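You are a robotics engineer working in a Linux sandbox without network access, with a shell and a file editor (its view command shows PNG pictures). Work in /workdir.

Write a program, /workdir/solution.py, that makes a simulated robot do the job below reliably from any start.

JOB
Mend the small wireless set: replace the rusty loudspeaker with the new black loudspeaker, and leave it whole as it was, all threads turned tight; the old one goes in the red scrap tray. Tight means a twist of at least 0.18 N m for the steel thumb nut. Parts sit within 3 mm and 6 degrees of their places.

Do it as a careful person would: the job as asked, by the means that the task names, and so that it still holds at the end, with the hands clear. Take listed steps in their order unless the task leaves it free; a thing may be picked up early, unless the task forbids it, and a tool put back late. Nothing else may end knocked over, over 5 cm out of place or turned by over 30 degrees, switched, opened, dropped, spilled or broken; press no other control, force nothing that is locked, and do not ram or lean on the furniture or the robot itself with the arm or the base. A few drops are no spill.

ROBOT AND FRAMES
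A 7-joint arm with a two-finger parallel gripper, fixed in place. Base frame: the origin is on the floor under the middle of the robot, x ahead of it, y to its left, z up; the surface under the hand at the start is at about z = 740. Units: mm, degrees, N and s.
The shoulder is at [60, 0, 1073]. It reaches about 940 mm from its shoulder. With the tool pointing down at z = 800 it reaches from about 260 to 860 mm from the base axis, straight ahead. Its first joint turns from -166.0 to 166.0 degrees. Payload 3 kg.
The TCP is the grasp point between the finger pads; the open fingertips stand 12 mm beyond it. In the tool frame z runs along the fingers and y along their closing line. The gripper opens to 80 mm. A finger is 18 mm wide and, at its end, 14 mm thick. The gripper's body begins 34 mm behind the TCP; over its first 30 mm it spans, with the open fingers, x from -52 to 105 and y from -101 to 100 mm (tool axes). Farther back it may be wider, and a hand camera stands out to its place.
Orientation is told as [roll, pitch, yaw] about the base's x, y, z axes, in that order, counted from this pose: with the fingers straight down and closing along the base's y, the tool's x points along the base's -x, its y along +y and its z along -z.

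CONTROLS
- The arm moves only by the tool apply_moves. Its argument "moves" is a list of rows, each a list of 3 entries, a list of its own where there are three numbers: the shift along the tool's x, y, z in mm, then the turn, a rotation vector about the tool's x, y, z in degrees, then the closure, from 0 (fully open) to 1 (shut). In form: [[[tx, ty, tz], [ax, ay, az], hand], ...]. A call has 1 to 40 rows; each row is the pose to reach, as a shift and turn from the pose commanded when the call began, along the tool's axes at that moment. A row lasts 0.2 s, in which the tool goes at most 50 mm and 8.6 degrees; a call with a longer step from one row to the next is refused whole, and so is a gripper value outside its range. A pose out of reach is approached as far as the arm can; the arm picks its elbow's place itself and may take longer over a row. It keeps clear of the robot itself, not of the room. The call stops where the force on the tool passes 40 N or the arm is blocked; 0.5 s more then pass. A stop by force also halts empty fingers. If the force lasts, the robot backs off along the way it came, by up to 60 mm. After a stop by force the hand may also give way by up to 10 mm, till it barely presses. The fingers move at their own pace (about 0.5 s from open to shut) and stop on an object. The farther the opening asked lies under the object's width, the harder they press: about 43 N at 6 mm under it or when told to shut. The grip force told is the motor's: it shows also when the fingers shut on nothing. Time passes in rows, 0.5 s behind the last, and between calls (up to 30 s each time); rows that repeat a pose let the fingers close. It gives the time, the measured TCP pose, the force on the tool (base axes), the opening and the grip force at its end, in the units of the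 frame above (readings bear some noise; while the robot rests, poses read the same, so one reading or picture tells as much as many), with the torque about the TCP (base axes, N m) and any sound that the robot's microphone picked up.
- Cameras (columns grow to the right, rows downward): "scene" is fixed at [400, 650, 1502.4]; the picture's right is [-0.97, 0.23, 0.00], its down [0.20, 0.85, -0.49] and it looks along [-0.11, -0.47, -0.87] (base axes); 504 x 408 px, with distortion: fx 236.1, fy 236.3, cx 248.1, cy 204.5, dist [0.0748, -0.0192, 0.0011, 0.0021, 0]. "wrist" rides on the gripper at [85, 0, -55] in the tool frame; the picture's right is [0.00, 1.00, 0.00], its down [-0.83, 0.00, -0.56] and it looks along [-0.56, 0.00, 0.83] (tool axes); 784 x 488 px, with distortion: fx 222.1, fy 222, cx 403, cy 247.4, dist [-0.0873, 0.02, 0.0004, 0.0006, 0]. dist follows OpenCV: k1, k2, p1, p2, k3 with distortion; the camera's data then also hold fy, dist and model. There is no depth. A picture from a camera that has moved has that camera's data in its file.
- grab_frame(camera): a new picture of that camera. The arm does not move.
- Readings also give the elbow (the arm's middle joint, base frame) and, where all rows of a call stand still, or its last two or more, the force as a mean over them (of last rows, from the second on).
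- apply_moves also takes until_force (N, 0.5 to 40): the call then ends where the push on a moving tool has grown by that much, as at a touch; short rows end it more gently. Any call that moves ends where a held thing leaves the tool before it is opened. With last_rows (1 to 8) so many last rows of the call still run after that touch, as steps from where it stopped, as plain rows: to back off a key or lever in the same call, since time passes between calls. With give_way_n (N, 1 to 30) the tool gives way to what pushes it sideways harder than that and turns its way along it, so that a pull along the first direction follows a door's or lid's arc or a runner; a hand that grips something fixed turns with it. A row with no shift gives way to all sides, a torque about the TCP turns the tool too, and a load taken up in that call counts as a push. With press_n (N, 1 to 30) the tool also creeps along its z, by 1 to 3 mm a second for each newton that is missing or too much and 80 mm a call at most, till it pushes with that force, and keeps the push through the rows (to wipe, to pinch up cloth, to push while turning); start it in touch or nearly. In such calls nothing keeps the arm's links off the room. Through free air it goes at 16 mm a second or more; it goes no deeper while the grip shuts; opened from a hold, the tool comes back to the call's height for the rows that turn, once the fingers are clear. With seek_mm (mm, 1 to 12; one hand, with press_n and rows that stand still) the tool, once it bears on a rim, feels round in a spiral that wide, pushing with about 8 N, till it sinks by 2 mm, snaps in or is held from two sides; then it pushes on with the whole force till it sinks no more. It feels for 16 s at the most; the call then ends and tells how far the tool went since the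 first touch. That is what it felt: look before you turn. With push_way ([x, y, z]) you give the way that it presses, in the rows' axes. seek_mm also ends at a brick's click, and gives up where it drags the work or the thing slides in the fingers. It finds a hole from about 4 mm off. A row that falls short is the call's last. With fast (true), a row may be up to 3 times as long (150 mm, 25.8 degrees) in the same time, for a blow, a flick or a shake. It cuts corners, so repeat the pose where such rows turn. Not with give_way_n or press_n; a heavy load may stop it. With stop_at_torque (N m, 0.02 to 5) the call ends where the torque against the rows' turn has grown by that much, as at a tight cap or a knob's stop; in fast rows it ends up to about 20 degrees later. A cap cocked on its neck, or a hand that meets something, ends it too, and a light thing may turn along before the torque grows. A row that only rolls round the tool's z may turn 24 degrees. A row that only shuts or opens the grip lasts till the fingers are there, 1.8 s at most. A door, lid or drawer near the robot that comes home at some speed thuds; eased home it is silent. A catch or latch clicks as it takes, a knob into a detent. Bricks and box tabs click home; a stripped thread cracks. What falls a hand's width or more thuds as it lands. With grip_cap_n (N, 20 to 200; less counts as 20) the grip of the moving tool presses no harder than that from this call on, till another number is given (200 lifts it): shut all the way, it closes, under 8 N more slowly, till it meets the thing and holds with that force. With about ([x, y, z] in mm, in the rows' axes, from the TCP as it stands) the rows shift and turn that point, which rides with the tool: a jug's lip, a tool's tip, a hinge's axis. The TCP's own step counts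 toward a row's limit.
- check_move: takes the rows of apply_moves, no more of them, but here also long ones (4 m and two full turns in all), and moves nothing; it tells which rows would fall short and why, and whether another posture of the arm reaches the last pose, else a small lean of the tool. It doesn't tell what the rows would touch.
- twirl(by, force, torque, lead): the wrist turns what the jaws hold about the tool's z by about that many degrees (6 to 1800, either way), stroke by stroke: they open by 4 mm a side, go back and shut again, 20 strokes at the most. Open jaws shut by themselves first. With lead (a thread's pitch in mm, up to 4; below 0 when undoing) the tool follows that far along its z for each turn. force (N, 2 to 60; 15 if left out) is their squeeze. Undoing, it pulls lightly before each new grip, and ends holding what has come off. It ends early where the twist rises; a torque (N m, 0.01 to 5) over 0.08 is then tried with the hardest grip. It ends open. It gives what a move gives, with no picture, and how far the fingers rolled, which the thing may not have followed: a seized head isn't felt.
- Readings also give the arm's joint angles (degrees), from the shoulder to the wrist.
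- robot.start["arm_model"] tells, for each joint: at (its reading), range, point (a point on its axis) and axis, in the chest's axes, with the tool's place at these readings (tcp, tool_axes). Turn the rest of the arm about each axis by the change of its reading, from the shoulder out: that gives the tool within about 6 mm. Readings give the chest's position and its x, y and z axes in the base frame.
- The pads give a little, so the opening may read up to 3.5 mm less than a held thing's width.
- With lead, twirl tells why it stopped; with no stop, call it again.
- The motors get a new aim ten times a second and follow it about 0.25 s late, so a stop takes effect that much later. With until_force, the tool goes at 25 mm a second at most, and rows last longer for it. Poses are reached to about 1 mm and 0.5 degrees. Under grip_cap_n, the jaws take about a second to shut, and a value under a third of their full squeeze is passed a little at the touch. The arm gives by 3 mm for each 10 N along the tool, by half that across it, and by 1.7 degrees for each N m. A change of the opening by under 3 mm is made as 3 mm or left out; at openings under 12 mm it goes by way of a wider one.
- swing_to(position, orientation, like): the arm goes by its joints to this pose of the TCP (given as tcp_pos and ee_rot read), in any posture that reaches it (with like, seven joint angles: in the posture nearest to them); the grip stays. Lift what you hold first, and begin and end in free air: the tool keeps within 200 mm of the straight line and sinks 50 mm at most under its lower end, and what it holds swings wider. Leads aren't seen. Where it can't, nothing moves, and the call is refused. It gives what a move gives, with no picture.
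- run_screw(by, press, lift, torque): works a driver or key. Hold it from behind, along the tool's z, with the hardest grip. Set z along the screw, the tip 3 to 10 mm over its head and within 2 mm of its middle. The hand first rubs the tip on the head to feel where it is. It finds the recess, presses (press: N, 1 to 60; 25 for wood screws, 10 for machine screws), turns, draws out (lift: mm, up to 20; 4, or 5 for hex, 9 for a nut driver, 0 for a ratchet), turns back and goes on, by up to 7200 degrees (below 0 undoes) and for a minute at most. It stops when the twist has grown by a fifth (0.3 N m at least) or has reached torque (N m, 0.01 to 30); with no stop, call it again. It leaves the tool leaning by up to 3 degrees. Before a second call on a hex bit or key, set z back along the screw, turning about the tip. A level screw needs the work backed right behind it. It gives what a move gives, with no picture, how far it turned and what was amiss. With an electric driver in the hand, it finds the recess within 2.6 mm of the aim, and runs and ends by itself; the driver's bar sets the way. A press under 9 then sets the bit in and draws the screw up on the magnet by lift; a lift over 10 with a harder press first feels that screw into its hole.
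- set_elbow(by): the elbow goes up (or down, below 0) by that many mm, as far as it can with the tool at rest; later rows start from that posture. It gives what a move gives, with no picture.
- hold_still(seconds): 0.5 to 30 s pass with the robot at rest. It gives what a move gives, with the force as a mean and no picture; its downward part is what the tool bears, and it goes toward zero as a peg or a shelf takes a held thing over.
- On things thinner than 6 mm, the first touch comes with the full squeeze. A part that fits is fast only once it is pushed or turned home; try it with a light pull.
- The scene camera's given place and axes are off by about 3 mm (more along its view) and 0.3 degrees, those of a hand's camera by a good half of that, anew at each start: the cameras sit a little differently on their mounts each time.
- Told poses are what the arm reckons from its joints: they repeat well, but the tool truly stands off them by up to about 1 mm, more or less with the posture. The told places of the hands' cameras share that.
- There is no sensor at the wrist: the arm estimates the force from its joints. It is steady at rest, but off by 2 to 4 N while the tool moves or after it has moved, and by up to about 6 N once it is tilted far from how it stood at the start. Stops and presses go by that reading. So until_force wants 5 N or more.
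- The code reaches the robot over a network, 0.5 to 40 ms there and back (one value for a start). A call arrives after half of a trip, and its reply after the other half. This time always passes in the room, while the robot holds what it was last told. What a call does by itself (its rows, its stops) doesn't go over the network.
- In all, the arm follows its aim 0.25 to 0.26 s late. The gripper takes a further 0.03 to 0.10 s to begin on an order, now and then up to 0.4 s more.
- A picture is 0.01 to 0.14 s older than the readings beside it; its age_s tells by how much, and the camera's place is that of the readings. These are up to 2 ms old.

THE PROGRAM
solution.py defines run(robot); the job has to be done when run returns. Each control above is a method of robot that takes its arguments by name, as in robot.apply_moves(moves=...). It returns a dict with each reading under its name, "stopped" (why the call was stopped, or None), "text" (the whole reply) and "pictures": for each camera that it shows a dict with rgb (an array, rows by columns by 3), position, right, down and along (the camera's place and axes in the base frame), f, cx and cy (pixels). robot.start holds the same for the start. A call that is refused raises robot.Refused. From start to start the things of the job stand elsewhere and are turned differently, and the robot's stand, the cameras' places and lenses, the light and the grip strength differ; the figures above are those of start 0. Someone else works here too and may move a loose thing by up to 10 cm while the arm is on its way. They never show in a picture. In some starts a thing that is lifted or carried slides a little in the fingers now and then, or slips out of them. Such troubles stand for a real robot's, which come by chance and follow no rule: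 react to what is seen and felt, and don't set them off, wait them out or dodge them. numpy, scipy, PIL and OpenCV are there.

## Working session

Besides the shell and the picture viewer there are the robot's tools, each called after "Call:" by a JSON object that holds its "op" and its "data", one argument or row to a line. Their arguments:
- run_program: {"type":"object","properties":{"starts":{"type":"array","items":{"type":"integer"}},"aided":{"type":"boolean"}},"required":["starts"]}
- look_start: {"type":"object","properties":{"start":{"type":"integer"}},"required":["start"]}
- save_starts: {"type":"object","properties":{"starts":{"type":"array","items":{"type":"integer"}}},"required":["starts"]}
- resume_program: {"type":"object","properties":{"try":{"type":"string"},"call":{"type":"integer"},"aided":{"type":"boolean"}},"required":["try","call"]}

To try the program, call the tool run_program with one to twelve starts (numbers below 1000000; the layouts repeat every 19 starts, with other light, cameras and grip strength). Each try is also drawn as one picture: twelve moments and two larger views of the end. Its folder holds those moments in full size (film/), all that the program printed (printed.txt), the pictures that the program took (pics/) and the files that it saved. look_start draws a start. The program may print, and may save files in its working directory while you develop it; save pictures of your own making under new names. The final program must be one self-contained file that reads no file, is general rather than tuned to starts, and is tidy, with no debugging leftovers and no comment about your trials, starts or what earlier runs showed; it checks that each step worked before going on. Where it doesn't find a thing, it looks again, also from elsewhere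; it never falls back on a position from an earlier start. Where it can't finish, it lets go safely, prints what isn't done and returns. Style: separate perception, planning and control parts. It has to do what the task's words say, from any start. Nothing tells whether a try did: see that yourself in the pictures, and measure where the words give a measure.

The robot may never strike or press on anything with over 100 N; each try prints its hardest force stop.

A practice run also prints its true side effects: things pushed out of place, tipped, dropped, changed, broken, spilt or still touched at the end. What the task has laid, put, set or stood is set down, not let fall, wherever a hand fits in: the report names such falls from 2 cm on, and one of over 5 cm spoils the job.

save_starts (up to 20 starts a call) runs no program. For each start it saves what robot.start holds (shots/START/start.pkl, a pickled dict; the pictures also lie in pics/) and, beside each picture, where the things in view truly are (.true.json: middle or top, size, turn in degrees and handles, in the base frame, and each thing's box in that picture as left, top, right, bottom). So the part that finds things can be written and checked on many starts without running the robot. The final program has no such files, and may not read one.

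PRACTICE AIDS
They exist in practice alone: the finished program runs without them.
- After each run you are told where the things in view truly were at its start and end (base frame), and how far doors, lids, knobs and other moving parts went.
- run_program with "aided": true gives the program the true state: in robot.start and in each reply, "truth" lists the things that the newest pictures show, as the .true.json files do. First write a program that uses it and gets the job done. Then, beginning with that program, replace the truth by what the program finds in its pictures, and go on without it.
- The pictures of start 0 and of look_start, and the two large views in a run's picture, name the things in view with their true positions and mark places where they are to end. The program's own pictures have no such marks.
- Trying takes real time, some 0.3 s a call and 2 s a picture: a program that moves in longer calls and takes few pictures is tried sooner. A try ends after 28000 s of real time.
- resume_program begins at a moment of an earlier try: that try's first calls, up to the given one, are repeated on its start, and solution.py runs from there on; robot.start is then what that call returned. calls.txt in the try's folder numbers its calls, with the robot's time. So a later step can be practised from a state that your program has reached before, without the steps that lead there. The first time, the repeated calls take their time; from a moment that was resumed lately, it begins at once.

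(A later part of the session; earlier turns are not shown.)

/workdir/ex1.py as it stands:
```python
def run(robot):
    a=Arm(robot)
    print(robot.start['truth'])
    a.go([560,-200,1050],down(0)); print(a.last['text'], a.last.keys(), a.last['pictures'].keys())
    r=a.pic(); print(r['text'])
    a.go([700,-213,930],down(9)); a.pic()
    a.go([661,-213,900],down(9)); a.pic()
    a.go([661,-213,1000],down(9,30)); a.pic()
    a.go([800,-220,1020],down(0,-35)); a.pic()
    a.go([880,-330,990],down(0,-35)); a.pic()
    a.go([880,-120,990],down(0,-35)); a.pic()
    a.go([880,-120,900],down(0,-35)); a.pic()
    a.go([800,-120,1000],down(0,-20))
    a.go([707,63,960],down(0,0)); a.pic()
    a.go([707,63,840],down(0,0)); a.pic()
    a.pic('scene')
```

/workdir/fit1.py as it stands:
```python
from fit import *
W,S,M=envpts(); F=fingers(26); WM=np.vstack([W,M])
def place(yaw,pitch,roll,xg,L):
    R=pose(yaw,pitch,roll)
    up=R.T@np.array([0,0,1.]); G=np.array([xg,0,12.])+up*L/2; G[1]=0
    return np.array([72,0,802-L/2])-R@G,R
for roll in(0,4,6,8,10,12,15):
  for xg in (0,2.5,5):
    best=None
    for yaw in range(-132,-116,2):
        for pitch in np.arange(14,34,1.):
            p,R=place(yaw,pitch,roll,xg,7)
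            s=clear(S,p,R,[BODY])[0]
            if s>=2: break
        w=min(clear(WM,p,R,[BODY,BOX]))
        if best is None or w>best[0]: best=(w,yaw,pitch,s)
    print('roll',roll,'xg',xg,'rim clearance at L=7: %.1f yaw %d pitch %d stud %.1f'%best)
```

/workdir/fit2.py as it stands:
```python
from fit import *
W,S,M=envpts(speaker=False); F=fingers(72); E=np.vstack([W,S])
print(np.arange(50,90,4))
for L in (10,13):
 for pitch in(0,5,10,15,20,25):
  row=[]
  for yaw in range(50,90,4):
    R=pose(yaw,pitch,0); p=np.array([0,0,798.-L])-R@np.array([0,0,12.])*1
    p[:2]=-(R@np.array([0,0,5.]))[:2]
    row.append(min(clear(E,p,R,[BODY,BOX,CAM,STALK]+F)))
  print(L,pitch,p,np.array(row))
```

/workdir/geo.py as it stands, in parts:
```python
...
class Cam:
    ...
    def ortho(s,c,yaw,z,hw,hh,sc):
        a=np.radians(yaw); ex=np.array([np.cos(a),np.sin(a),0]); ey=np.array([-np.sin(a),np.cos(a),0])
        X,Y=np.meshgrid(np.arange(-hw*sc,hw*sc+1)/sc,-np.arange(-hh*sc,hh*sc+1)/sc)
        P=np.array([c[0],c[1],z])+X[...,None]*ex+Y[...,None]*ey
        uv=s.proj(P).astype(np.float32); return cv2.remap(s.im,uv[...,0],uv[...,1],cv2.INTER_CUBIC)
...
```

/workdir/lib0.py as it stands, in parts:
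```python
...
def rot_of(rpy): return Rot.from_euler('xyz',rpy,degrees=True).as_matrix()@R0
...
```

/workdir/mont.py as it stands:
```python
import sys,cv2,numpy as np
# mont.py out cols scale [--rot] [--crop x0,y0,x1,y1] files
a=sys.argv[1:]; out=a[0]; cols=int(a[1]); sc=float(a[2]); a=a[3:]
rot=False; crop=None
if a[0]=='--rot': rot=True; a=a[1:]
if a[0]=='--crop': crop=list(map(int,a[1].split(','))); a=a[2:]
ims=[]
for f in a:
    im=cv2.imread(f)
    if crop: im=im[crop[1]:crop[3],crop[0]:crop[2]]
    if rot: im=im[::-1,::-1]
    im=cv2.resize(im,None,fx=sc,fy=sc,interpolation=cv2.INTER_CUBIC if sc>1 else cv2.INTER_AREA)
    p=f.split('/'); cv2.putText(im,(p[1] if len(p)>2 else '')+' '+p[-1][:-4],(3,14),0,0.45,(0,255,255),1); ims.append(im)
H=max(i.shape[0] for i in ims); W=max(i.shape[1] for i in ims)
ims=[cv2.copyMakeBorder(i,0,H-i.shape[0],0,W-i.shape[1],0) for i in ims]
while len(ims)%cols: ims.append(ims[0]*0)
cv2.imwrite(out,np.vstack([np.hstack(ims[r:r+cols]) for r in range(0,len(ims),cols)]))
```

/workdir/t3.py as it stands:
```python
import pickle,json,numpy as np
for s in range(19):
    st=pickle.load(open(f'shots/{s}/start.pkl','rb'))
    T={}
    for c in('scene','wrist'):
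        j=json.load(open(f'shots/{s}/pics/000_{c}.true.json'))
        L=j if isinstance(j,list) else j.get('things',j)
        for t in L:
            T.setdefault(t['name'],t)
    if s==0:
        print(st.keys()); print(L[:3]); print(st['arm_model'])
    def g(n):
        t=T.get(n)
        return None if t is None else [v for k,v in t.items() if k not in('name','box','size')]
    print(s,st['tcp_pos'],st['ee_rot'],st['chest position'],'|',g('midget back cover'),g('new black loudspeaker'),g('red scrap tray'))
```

View /workdir/v/a.png

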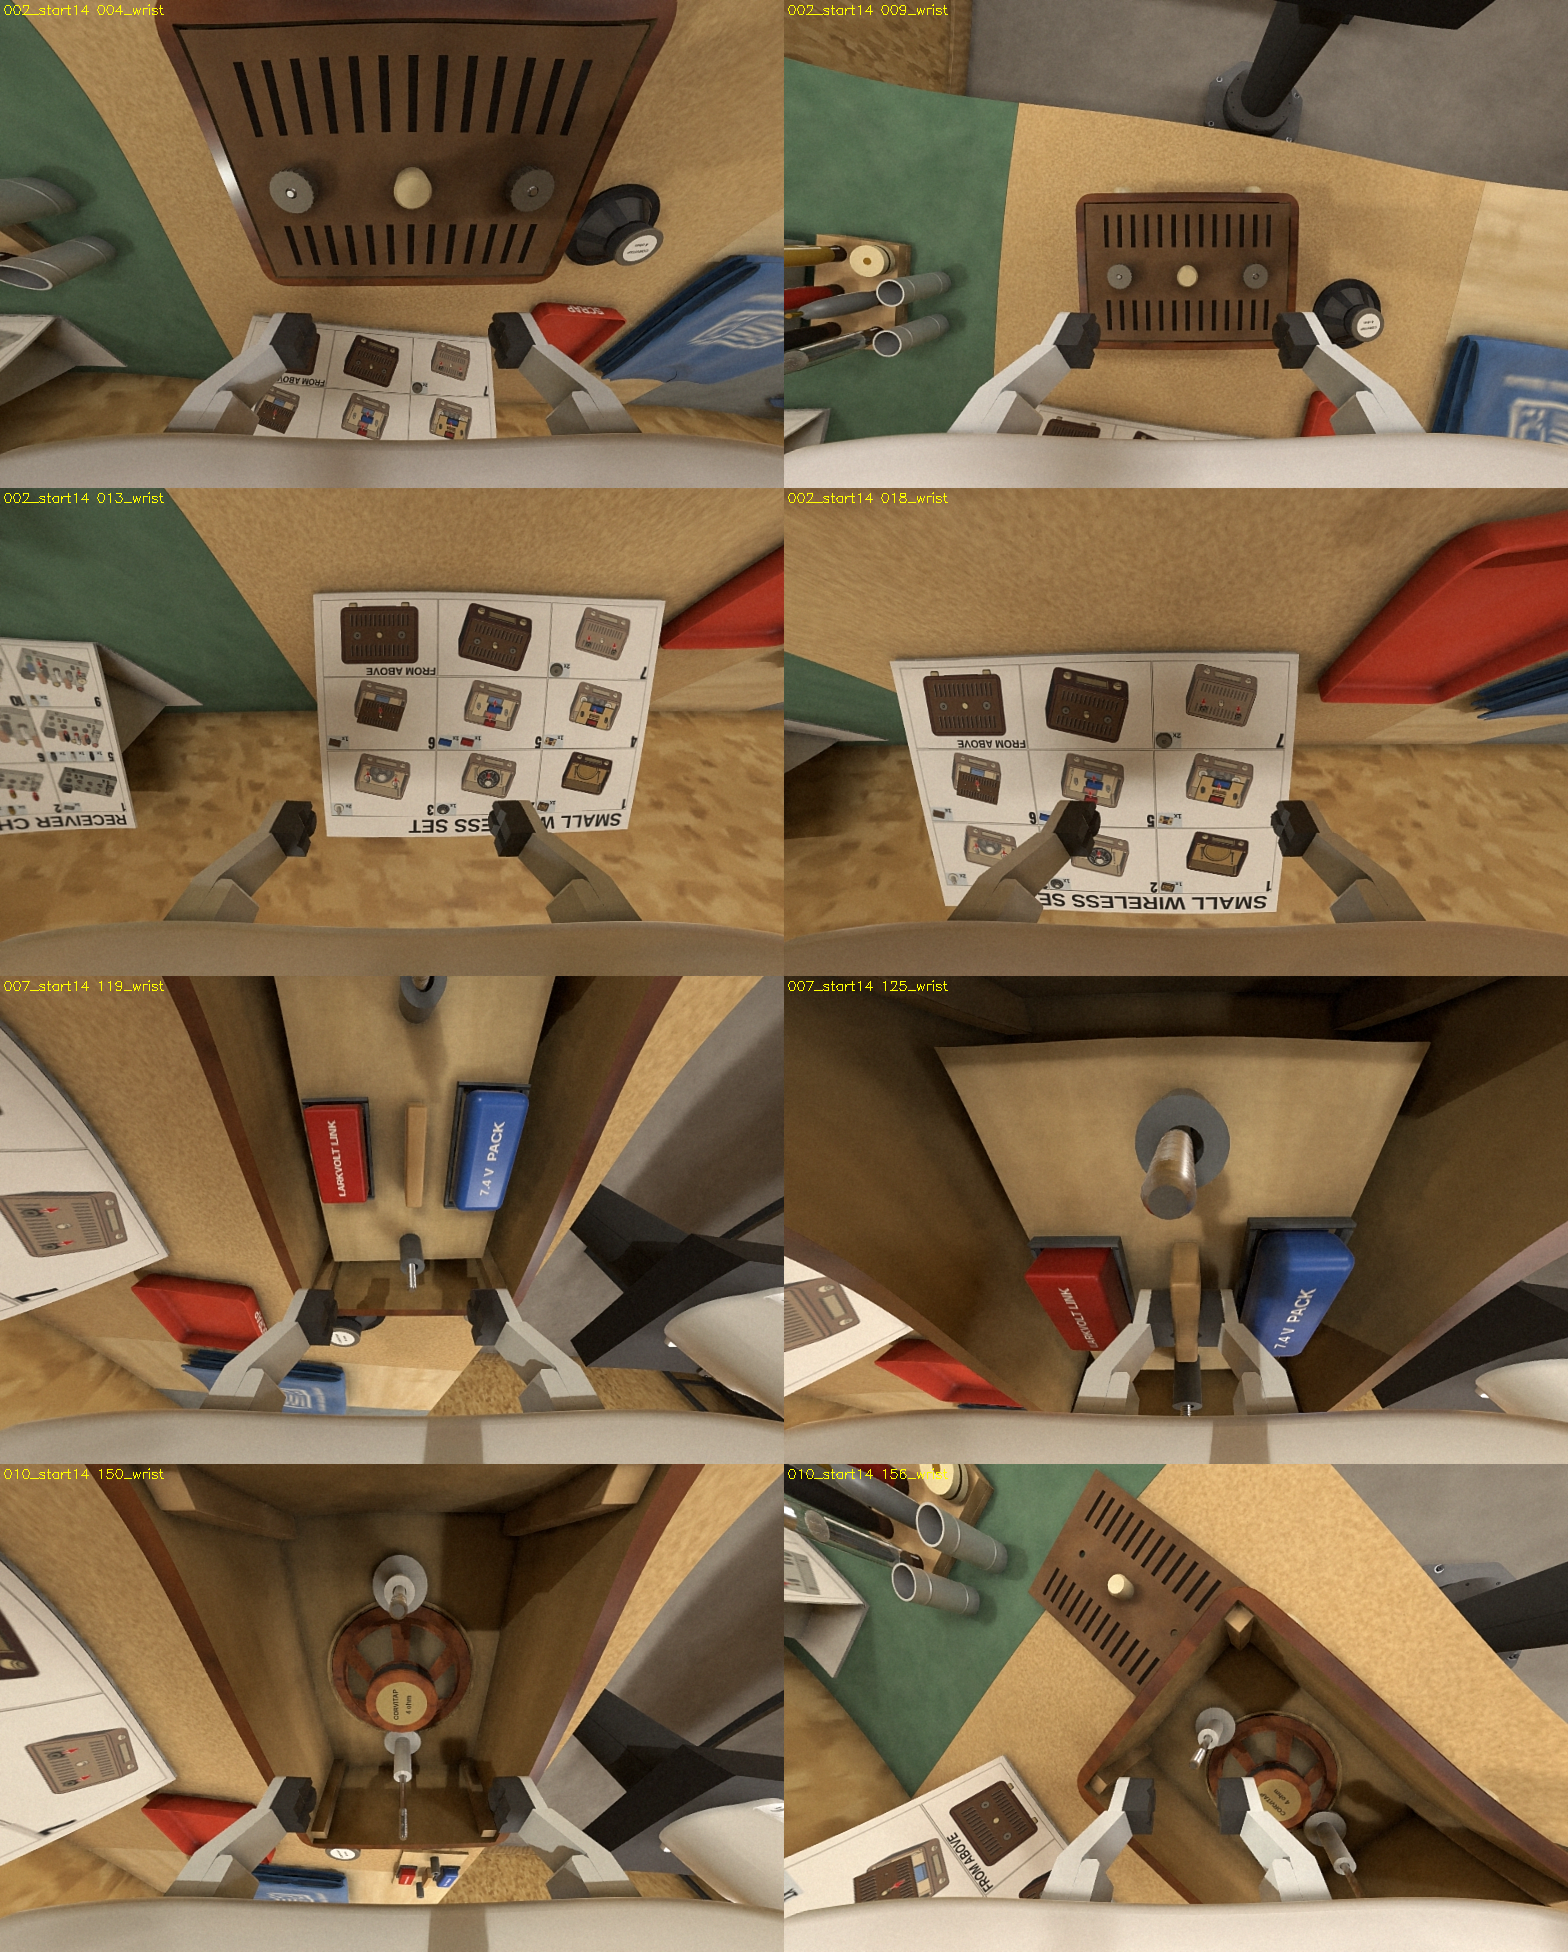

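```bash
cd /workdir; python3 mont.py v/a.png 2 1 runs/012_start14/pics/{226,235,248,339}_wrist.png runs/014_start14/pics/{519,530,533,622}_wrist.png
```

```text
(no output)
```

View /workdir/v/a.png

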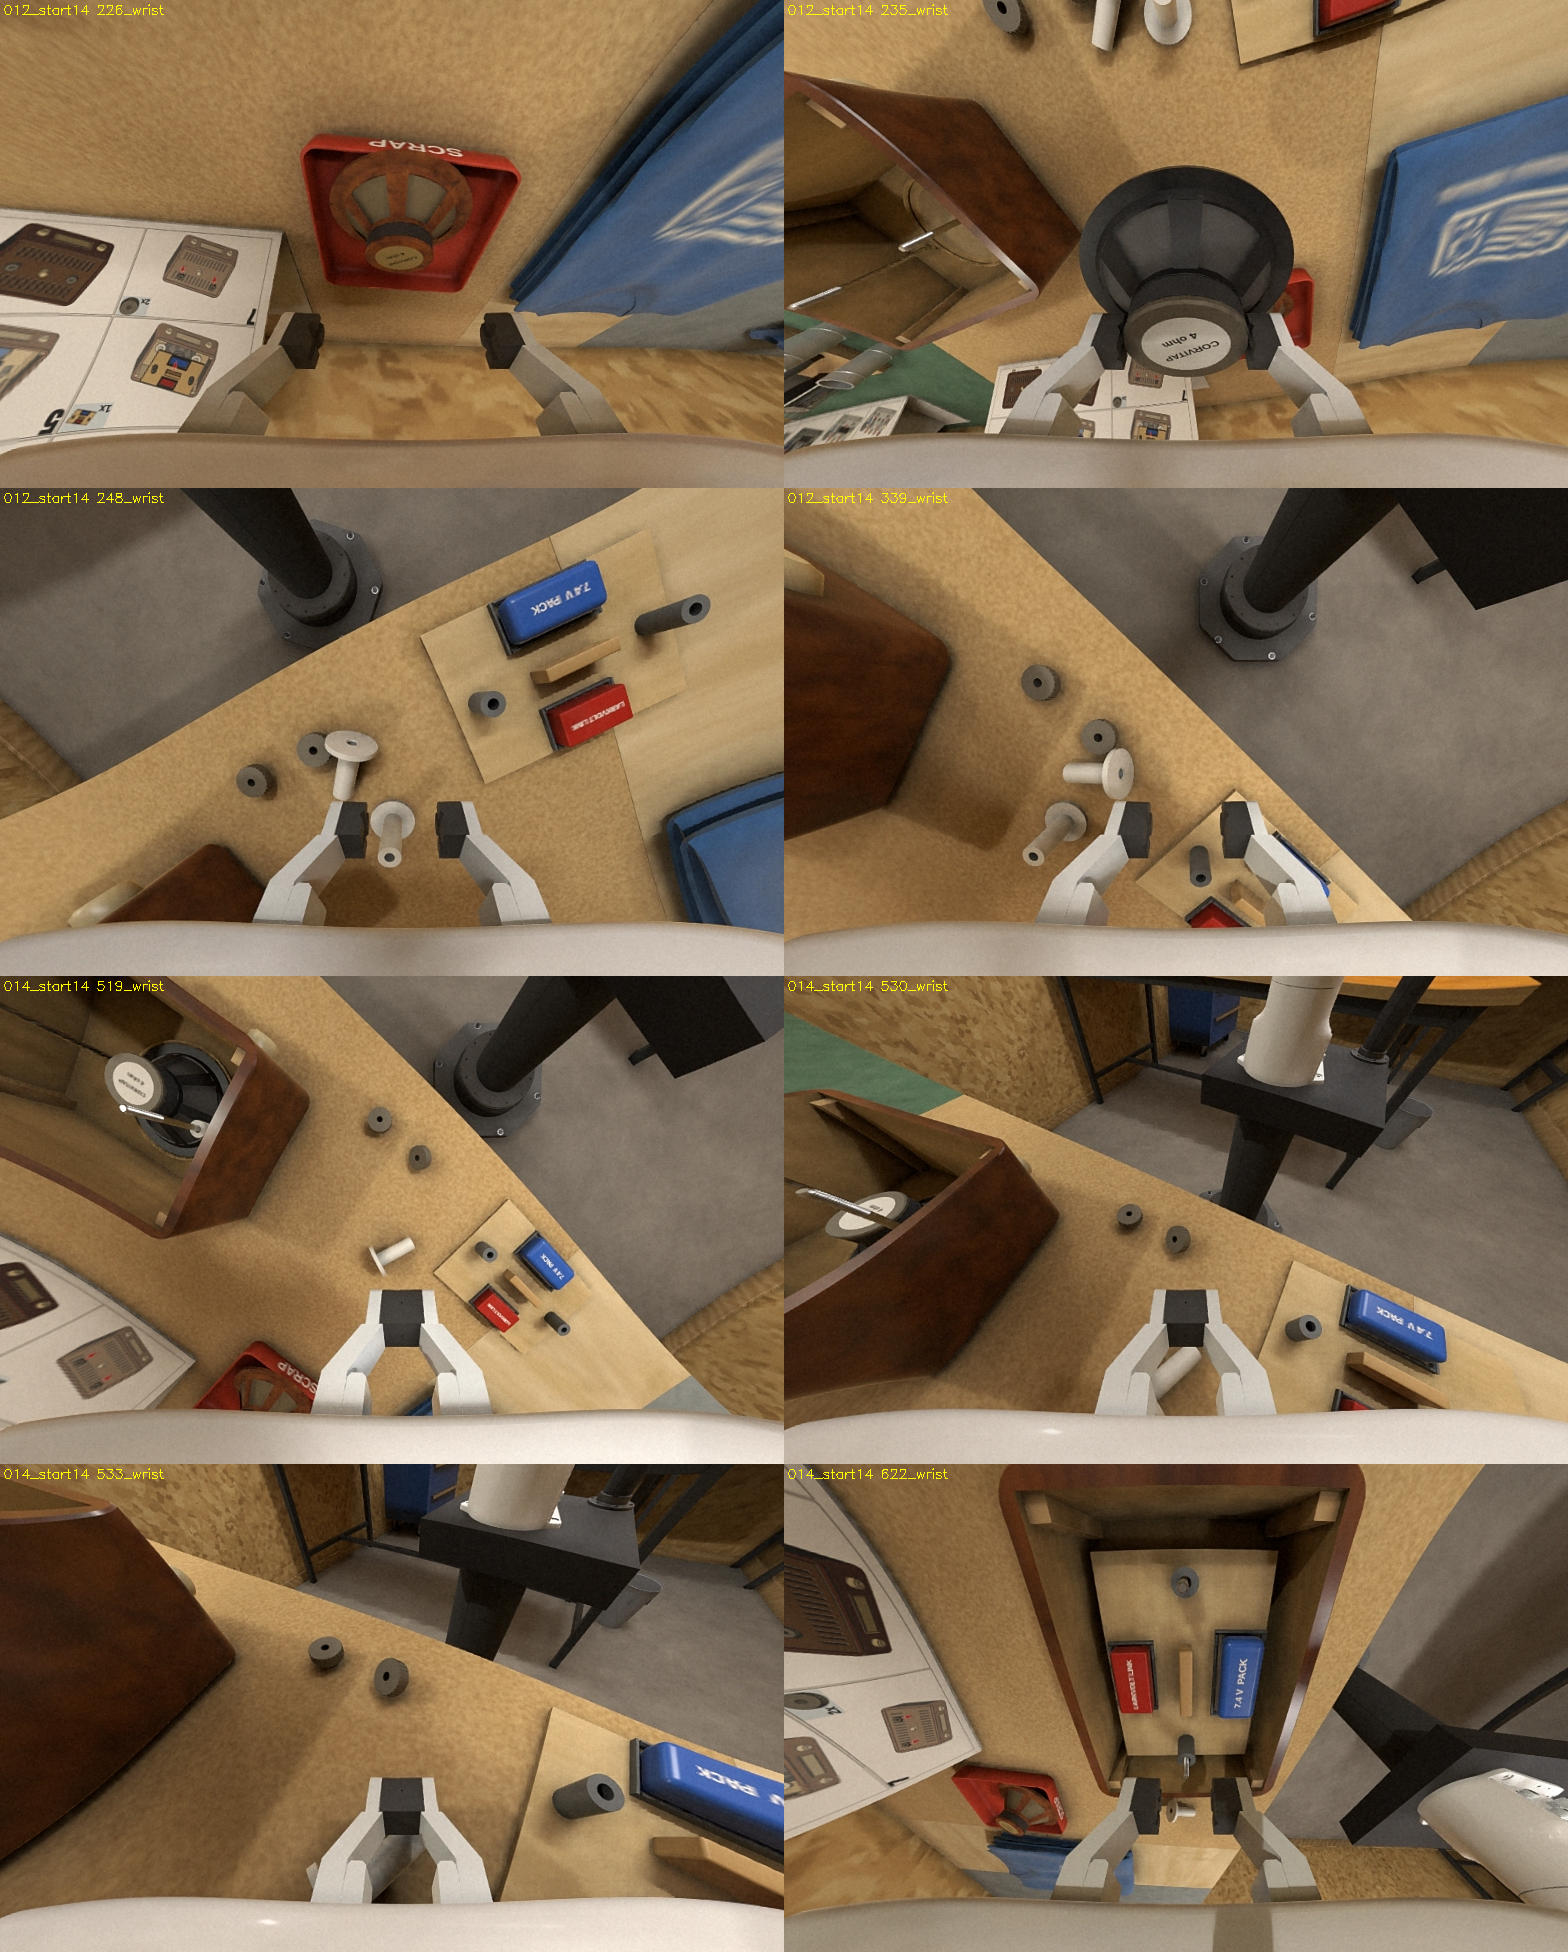

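```bash
cd /workdir; mkdir -p src old; mv ex1.py ex2.py fit1.py fit2.py t1.py t2.py t3.py old/ 2>/dev/null
python3 - <<'E'
import json,pickle,numpy as np,collections
from lib0 import *
S=collections.defaultdict(set)
for s in range(19):
    st=pickle.load(open(f'shots/{s}/start.pkl','rb'))
    for t in json.load(open(f'shots/{s}/pics/000_scene.true.json'))['things']:
        if 'centre' in t and 'shirt' not in t['name']: S[t['name']].add((tuple(t['size']),tuple(t['foot_top_z'])))
    w=st['pictures']['wrist']; R=rot_of(st['ee_rot'])
    print(s,R.T@(np.array(w['position'])-st['tcp_pos']),R.T@np.array(w['along']),w['f'],w['fy'],w['cx'],w['cy'],w['dist'])
for k,v in S.items(): print(k,v)
st=pickle.load(open(f'shots/0/start.pkl','rb')); print(st['arm_model']); print(st.keys()); print(st['pictures']['wrist'].keys())
E
head -c 1500 runs/002_start14/printed.txt; ls runs/002_start14 runs/014_start14
```

```text
0 [ 85.7  -0.5 -55.4] [-0.56  0.    0.83] 222.1 222.0 403.0 247.4 [-0.09  0.02  0.    0.    0.  ]
1 [ 85.1   0.4 -55.4] [-0.56  0.    0.83] 222.1 222.0 403.0 247.4 [-0.09  0.02  0.    0.    0.  ]
2 [ 85.5   0.6 -55.5] [-0.56 -0.    0.83] 222.1 222.0 403.0 247.4 [-0.09  0.02  0.    0.    0.  ]
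3 [ 85.8   -0.4  -55.45] [-0.56 -0.    0.83] 222.1 222.0 403.0 247.4 [-0.09  0.02  0.    0.    0.  ]
4 [ 84.5  -0.2 -55.2] [-0.56 -0.    0.83] 222.1 222.0 403.0 247.4 [-0.09  0.02  0.    0.    0.  ]
5 [ 84.6   -0.25 -55.5 ] [-0.56 -0.    0.83] 222.1 222.0 403.0 247.4 [-0.09  0.02  0.    0.    0.  ]
6 [ 85.7   0.1 -55.5] [-0.56 -0.    0.83] 222.1 222.0 403.0 247.4 [-0.09  0.02  0.    0.    0.  ]
7 [ 84.49  -0.3  -55.41] [-0.56  0.    0.83] 222.1 222.0 403.0 247.4 [-0.09  0.02  0.    0.    0.  ]
8 [ 85.9   0.3 -55.2] [-0.56 -0.    0.83] 222.1 222.0 403.0 247.4 [-0.09  0.02  0.    0.    0.  ]
9 [ 85.5    0.15 -55.45] [-0.56  0.    0.83] 222.1 222.0 403.0 247.4 [-0.09  0.02  0.    0.    0.  ]
10 [ 84.5   0.1 -55.5] [-0.56  0.    0.83] 222.1 222.0 403.0 247.4 [-0.09  0.02  0.    0.    0.  ]
11 [ 85.   -0.6 -55.4] [-0.56 -0.    0.83] 222.1 222.0 403.0 247.4 [-0.09  0.02  0.    0.    0.  ]
12 [ 85.   -0.6 -55.6] [-0.56 -0.    0.83] 222.1 222.0 403.0 247.4 [-0.09  0.02  0.    0.    0.  ]
13 [ 85.    -0.45 -55.4 ] [-0.56  0.    0.83] 222.1 222.0 403.0 247.4 [-0.09  0.02  0.    0.    0.  ]
14 [ 85.3   -0.6  -55.65] [-0.56 -0.    0.83] 222.1 222.0 403.0 247.4 [-0.09  0.02  0.    0.    0.  ]
15 [ 85.6   0.1 -55.3] [-0.56 -0.    0.83] 222.1 222.0 403.0 247.4 [-0.09  0.02  0.    0.    0.  ]
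16 [ 85.7  -0.3 -55.7] [-0.56 -0.    0.83] 222.1 222.0 403.0 247.4 [-0.09  0.02  0.    0.    0.  ]
17 [ 85.3    0.65 -55.5 ] [-0.56  0.    0.83] 222.1 222.0 403.0 247.4 [-0.09  0.02  0.    0.    0.  ]
18 [ 84.4  -0.2 -55.5] [-0.56  0.    0.83] 222.1 222.0 403.0 247.4 [-0.09  0.02  0.    0.    0.  ]
midget radio cabinet {((249.0, 194.0, 116.0), (740.0, 856.0))}
new black loudspeaker {((120.0, 120.0, 48.0), (740.0, 788.0))}
midget back cover {((227.0, 157.0, 23.0), (836.0, 859.0))}
steel thumb nut {((26.0, 26.0, 15.0), (840.0, 855.0))}
red scrap tray {((160.0, 160.0, 28.0), (740.0, 768.0))}
{'at': [58.62, -2.62, 0.24, 124.21, -0.04, 58.46, 58.88], 'range': [[-164.0, 164.0], [-99.0, 99.0], [-164.0, 164.0], [6.0, 174.0], [-164.0, 164.0], [-33.0, 179.0], [-209.0, 119.0]], 'point': [[60.0, 0.0, 0.0], [60.0, 0.0, 0.0], [52.5, -12.3, 315.7], [95.1, 58.2, 319.4], [286.6, 375.2, 188.6], [286.6, 375.2, 188.6], [332.1, 450.4, 81.5]], 'axis': [[0.0, 0.0, 1.0], [-0.8538, 0.5207, 0.0], [-0.0238, -0.039, 0.999], [-0.8559, 0.5171, -0.0002], [0.4406, 0.7291, -0.5238], [-0.8561, 0.5168, -0.0008], [0.0003, -0.0011, -1.0]], 'slides': [False, False, False, False, False, False, False], 'tcp': [332.1, 450.3, -18.5], 'tool_axes': [[-1.0, -0.0002, -0.0003], [-0.0002, 1.0, -0.0011], [0.0003, -0.0011, -1.0]]}
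dict_keys(['stopped', 'text', 't', 'tcp_pos', 'ee_rot', 'wrist_force', 'wrist_torque', 'grip_width', 'finger_force', 'joint angles', 'elbow', 'chest position', 'chest axes', 'pictures', 'arm_model'])
dict_keys(['position', 'right', 'down', 'along', 'f', 'cx', 'cy', 'fy', 'dist', 'model', 'age_s', 'rgb'])
[{'name': 'midget radio cabinet', 'centre': [654.0, -214.0, 798.0], 'size': [249.0, 194.0, 116.0], 'yaw': -81.0, 'tilt': 0, 'foot_top_z': [740.0, 856.0]}, {'name': 'new black loudspeaker', 'centre': [707.0, 63.0, 764.0], 'size': [120.0, 120.0, 48.0], 'yaw': -76.0, 'tilt': 0, 'foot_top_z': [740.0, 788.0]}, {'name': 'midget back cover', 'centre': [661.0, -213.0, 848.0], 'size': [227.0, 157.0, 23.0], 'yaw': -81.0, 'tilt': 0, 'foot_top_z': [836.0, 859.0]}, {'name': 'steel thumb nut', 'centre': [649.0, -142.0, 848.0], 'size': [26.0, 26.0, 15.0], 'yaw': -81.0, 'tilt': 0, 'foot_top_z': [840.0, 855.0]}, {'name': 'steel thumb nut', 'centre': [672.0, -284.0, 848.0], 'size': [26.0, 26.0, 15.0], 'yaw': -81.0, 'tilt': 0, 'foot_top_z': [840.0, 855.0]}, {'name': 'red scrap tray', 'top': [926.0, 112.0, 744.0], 'size': [150.0, 150.0], 'yaw': 90.0}]
go t 1.1 [559.6, -200.4, 1049.6] [0.0, 0.1, 0.0] F [1.5, -1.5, -1.3] T [0.0, 0.19, 0.0] w 80.0 0.1 J [8.3, -0.3, -30.2, 122.1, -0.2, 58.3, -21.6]  
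t: 1.1
tcp_pos: [559.6, -200.4, 1049.6]
ee_rot: [0.0, 0.1, 0.0]
wrist_force: [1.5, -1.5, -1.3]
wrist_torque: [0.0, 0.19, 0.0]
grip_width: 80.0
finger_force: 0.1
joint angles: [8.3, -0.3, -30.2, 122.1, -0.2, 58.3, -21.6]
elbow: [135.1, -31.1, 1389.0]
joints allow a turn about the tool's z of: [140.0, -180.0]
chest position: [-0.0, 0.0, 1073.0]
chest axes: [[1.0, 0.0, 0.0001], [0.0, 1.0, 0.0], [-0.0001, 0.0, 1.0]] dict_keys(['stopped', 'text', 't', 'tcp_pos', 'ee_rot', 'wrist_force', 'wrist_torque', 'gripruns/002_start14:
calls.txt
film
film.png
pics
printed.txt
solution.py

runs/014_start14:
calls.txt
film
film.png
pics
printed.txt
solution.py
```

```bash
cd /workdir; python3 - <<'E'
from geo import *
ims=[]
for f,z in(('002_start14/pics/006',840),('002_start14/pics/009',840)):
    c=Cam(f'runs/{f}_wrist.png'); print(c.p,c.R[2])
    im=c.ortho([661,-213],-81,z,135,105,4); im=np.clip(im*1.8,0,255).astype(np.uint8)
    for x in range(-130,131,10): cv2.line(im,((x+135)*4,0),((x+135)*4,8),(0,255,255),1); cv2.putText(im,str(x),((x+135)*4-12,20),0,0.33,(0,255,255),1)
    for y in range(-100,101,10): cv2.line(im,(0,(105-y)*4),(8,(105-y)*4),(0,255,255),1); cv2.putText(im,str(y),(10,(105-y)*4+4),0,0.33,(0,255,255),1)
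    ims.append(im)
cv2.imwrite('v/a.png',np.vstack(ims))
E
```

```text
[ 576.2 -227.   954.8] [ 0.56  0.09 -0.83]
[ 614.5 -221.3 1090.2] [ 0.07  0.01 -1.  ]
```

View /workdir/v/a.png

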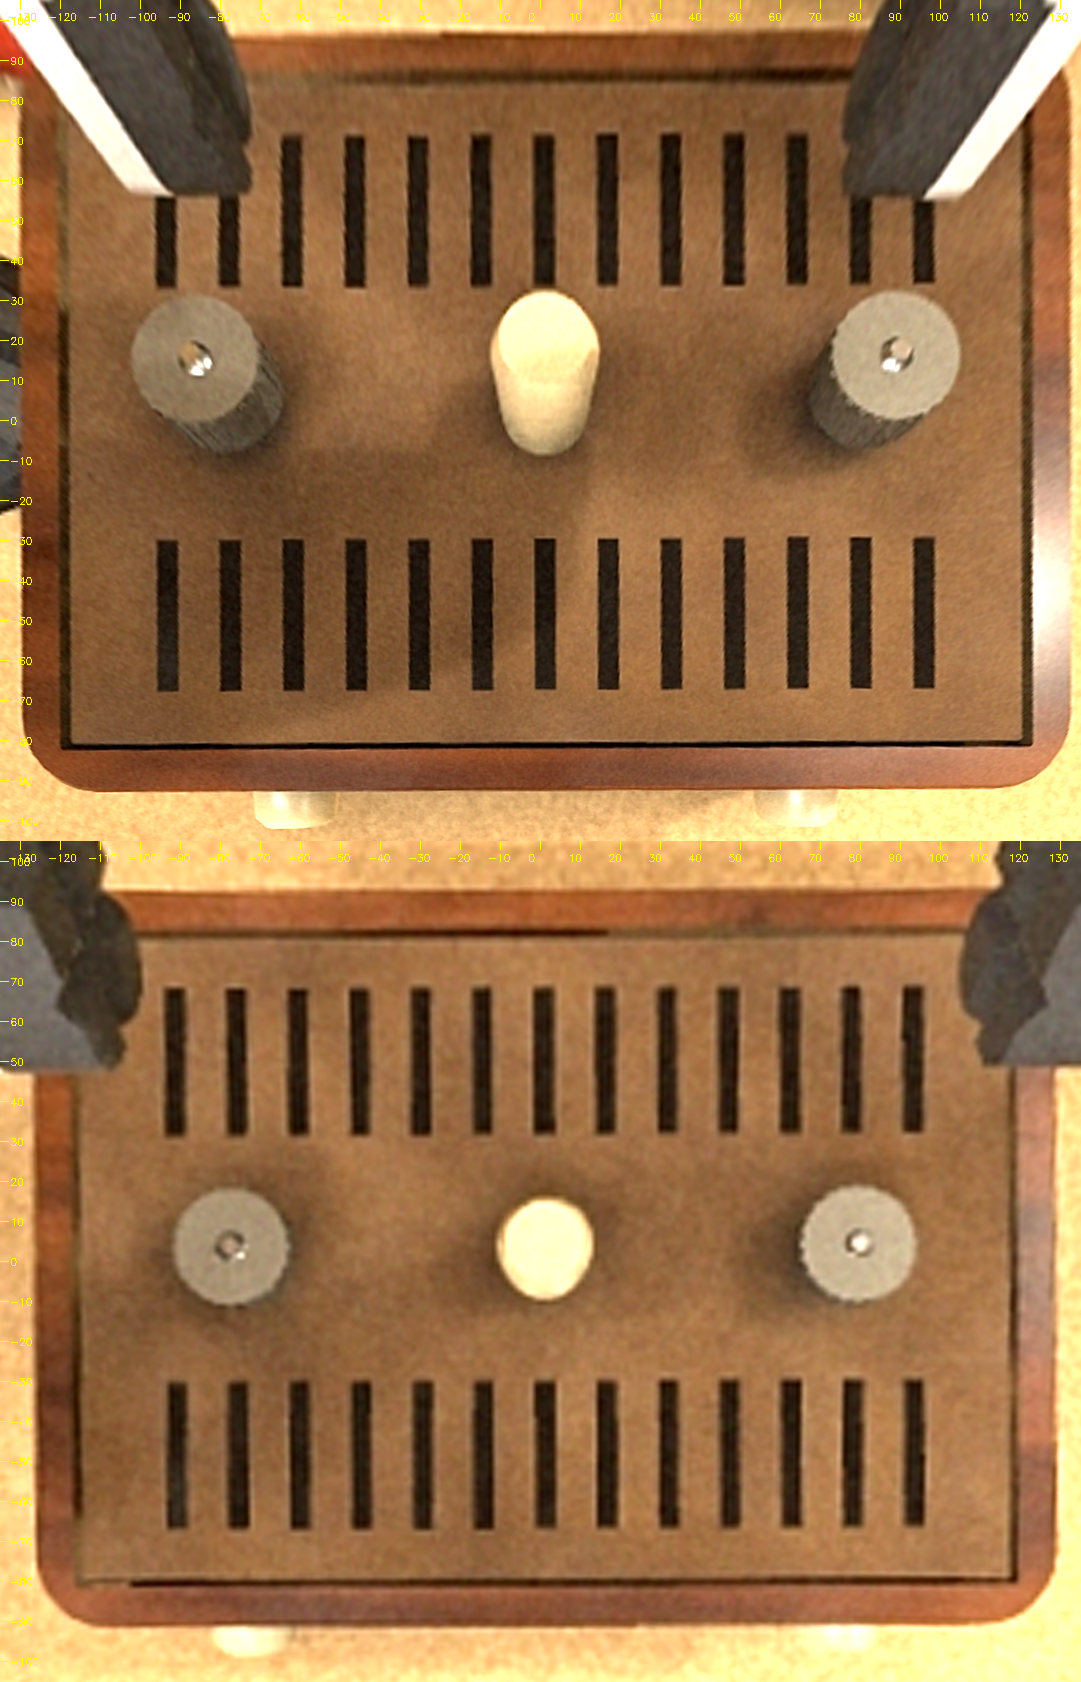

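```bash
cd /workdir; head -30 runs/002_start14/calls.txt | cut -c1-200; grep -a "^go t" runs/002_start14/printed.txt | cut -c1-80; for i in 002 004 006 009 011 013; do python3 -c "
import json;c=json.load(open('runs/002_start14/pics/${i}_wrist.json'));print(c['position'],c['right'],c['along'],c['age_s'])"; done
```

```text
1 1.1 s apply_moves
2 1.1 s grab_frame
3 2.7 s apply_moves
4 2.7 s grab_frame
5 3.8 s apply_moves
6 3.8 s grab_frame
7 5.1 s apply_moves
8 5.2 s grab_frame
9 7.5 s apply_moves
10 7.5 s grab_frame
11 9.0 s apply_moves
12 9.0 s grab_frame
13 10.8 s apply_moves
14 10.8 s grab_frame
15 12.0 s apply_moves
16 12.0 s grab_frame
17 13.5 s apply_moves
18 15.3 s apply_moves
19 15.3 s grab_frame
20 16.6 s apply_moves
21 16.6 s grab_frame
22 16.6 s grab_frame
go t 1.1 [559.6, -200.4, 1049.6] [0.0, 0.1, 0.0] F [1.5, -1.5, -1.3] T [0.0, 0.1
go t 2.7 [699.6, -212.9, 929.7] [0.3, 0.0, 8.8] F [1.3, -0.4, -2.3] T [-0.03, 0.
go t 3.8 [660.6, -212.9, 899.5] [0.2, -0.1, 8.8] F [1.2, -0.8, 0.0] T [0.03, 0.2
go t 5.1 [660.4, -213.5, 999.5] [0.0, 30.0, 9.0] F [-0.1, -2.0, 1.4] T [0.21, -0
go t 7.5 [799.5, -220.9, 1020.2] [0.3, -35.0, -0.1] F [1.6, -0.7, -2.1] T [0.08,
go t 9.0 [879.4, -330.2, 990.0] [0.3, -34.8, -0.1] F [1.7, -1.4, -2.0] T [0.17, 
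go t 10.8 [879.6, -119.9, 989.5] [0.1, -35.0, -0.1] F [4.1, -2.4, -2.9] T [0.2, 
go t 12.0 [879.8, -120.6, 900.1] [0.1, -35.1, -0.1] F [4.4, 0.5, -1.6] T [-0.01,
go t 13.5 [799.8, -119.8, 999.8] [0.0, -19.9, -0.1] F [1.2, -1.4, -0.1] T [0.19,
go t 15.3 [706.9, 62.9, 959.9] [0.1, 0.1, -0.1] F [0.4, -0.5, -1.5] T [0.03, 0.2
go t 16.6 [706.5, 62.6, 839.4] [0.2, 0.1, -0.1] F [0.2, -1.4, -1.6] T [0.18, -0.
[474.2, -201.0, 1105.2] [0.0002, 1.0, -0.0005] [0.5612, -0.0005, -0.8277] 0.054
[615.5, -227.0, 985.0] [-0.154, 0.988, 0.0045] [0.5549, 0.0903, -0.827] 0.031
[576.2, -227.0, 954.8] [-0.1538, 0.9881, 0.0029] [0.5575, 0.0893, -0.8254] 0.026
[614.5, -221.3, 1090.2] [-0.1579, 0.9874, -0.0009] [0.0717, 0.0105, -0.9974] 0.037
[698.2, -221.5, 1017.0] [-0.002, 1.0, 0.0032] [0.9349, 0.003, -0.355] 0.044
[778.1, -331.1, 987.0] [-0.0026, 1.0, 0.0037] [0.9341, 0.0037, -0.3568] 0.028
```

```bash
cd /workdir; cat > src/a_geometry.py <<'E'
"""Replace the loudspeaker of the small wireless set.

The set is taken apart (two thumb nuts, back cover, shelf, two clamps), the
parts are parked on free table, the loudspeakers are swapped and everything is
put back in reverse order.  Units are mm, degrees and N; poses are 4 x 4
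matrices in the base frame.

Sections: geometry, shapes, perception, planning, control, the job.
"""
import cv2
import numpy as np
from scipy.spatial import ConvexHull
from scipy.spatial.transform import Rotation


# =============================================================================
# Geometry
# =============================================================================

UP = np.array([0.0, 0.0, 1.0])
FINGERS_DOWN = np.diag([-1.0, 1.0, -1.0, 1.0])


def frame(position=(0, 0, 0), yaw=0.0, pitch=0.0, roll=0.0):
    pose = np.eye(4)
    pose[:3, :3] = Rotation.from_euler("xyz", [roll, pitch, yaw], degrees=True).as_matrix()
    pose[:3, 3] = position
    return pose


def tool_frame(position, yaw, pitch=0.0, roll=0.0):
    return frame(position, yaw, pitch, roll) @ FINGERS_DOWN


def inverse(pose):
    result = np.eye(4)
    result[:3, :3] = pose[:3, :3].T
    result[:3, 3] = -pose[:3, :3].T @ pose[:3, 3]
    return result


def carry(pose, points):
    """Points given in the frame `pose`, expressed in its parent frame."""
    return np.asarray(points, float) @ pose[:3, :3].T + pose[:3, 3]


def shifted(pose, offset):
    result = pose.copy()
    result[:3, 3] += offset
    return result


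def raised(pose, height):
    return shifted(pose, UP * height)


def motion(twist):
    """The pose reached by a shift and a rotation vector."""
    pose = np.eye(4)
    pose[:3, :3] = Rotation.from_rotvec(twist[3:], degrees=True).as_matrix()
    pose[:3, 3] = twist[:3]
    return pose


def twist_of(pose):
    return np.r_[pose[:3, 3], Rotation.from_matrix(pose[:3, :3]).as_rotvec(degrees=True)]


def wrap(angle, period=360.0):
    return (angle + period / 2) % period - period / 2


def heading(vector):
    return float(np.degrees(np.arctan2(vector[1], vector[0])))


def direction(angle):
    return np.array([np.cos(np.radians(angle)), np.sin(np.radians(angle)), 0.0])


def yaw_of(pose):
    return heading(pose[:3, 0])


def tilt_of(pose):
    return float(np.degrees(np.arccos(np.clip(pose[2, 2], -1, 1))))


def gap(first, second):
    """Horizontal distance between two poses."""
    return float(np.linalg.norm(first[:2, 3] - second[:2, 3]))


def unit(vectors):
    return vectors / np.maximum(np.linalg.norm(vectors, axis=-1, keepdims=True), 1e-9)


class Solid:
    """A convex body."""

    def __init__(self, points):
        points = np.asarray(points, float)
        hull = ConvexHull(points)
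        self.corners = points[hull.vertices]
        self.planes = np.unique(hull.equations.round(4), axis=0)

    @classmethod
    def box(cls, xs, ys, zs):
        return cls([(x, y, z) for x in xs for y in ys for z in zs])

    @classmethod
    def round(cls, *levels, at=(0, 0)):
        """A body of revolution through the (radius, z) pairs."""
        return cls([radius * direction(angle) + (*at, z)
                    for radius, z in levels for angle in range(0, 360, 18)])

    def distance(self, points):
        """A lower bound of the distance to each point, negative inside."""
        return (points @ self.planes[:, :3].T + self.planes[:, 3]).max(axis=-1)

    def hides(self, eye, points, grow):
        """Whether the body, grown by `grow`, stands between the eye and each point."""
        near = self.planes[:, :3] @ eye + self.planes[:, 3] - grow
        far = points @ self.planes[:, :3].T + self.planes[:, 3] - grow
        cut = near / np.where(near == far, 1e-9, near - far)
        enter = np.where((near > 0) & (far <= 0), cut, 0).max(axis=1)
        leave = np.where((near <= 0) & (far > 0), cut, 1).min(axis=1)
        return (enter < leave) & ~((near > 0) & (far > 0)).any(axis=1)


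E
python3 - <<'E'
from geo import *
ims=[]
for f,z,ctr,yaw,hw,hh,sc in(('010_start14/pics/150',841,[661,-213],-81,140,105,3.5),('014_start14/pics/622',841,[661,-213],-81,140,105,3.5)):
    c=Cam(f'runs/{f}_wrist.png'); print(c.p,c.R[2])
    c.p=c.p+c.R[2]*4
    im=c.ortho(ctr,yaw,z,hw,hh,sc); im=np.clip(im*1.8,0,255).astype(np.uint8)
    for x in range(-130,131,10): cv2.line(im,(int((x+hw)*sc),0),(int((x+hw)*sc),8),(0,255,255),1); cv2.putText(im,str(x),(int((x+hw)*sc)-12,20),0,0.3,(0,255,255),1)
    for y in range(-100,101,10): cv2.line(im,(0,int((hh-y)*sc)),(8,int((hh-y)*sc)),(0,255,255),1); cv2.putText(im,str(y),(10,int((hh-y)*sc)+4),0,0.3,(0,255,255),1)
    ims.append(im)
cv2.imwrite('v/a.png',np.vstack(ims))
E
```

```text
[ 672.8 -297.7  936. ] [-0.09  0.55 -0.83]
[ 669.8 -296.2  984.8] [-0.09  0.56 -0.82]
```

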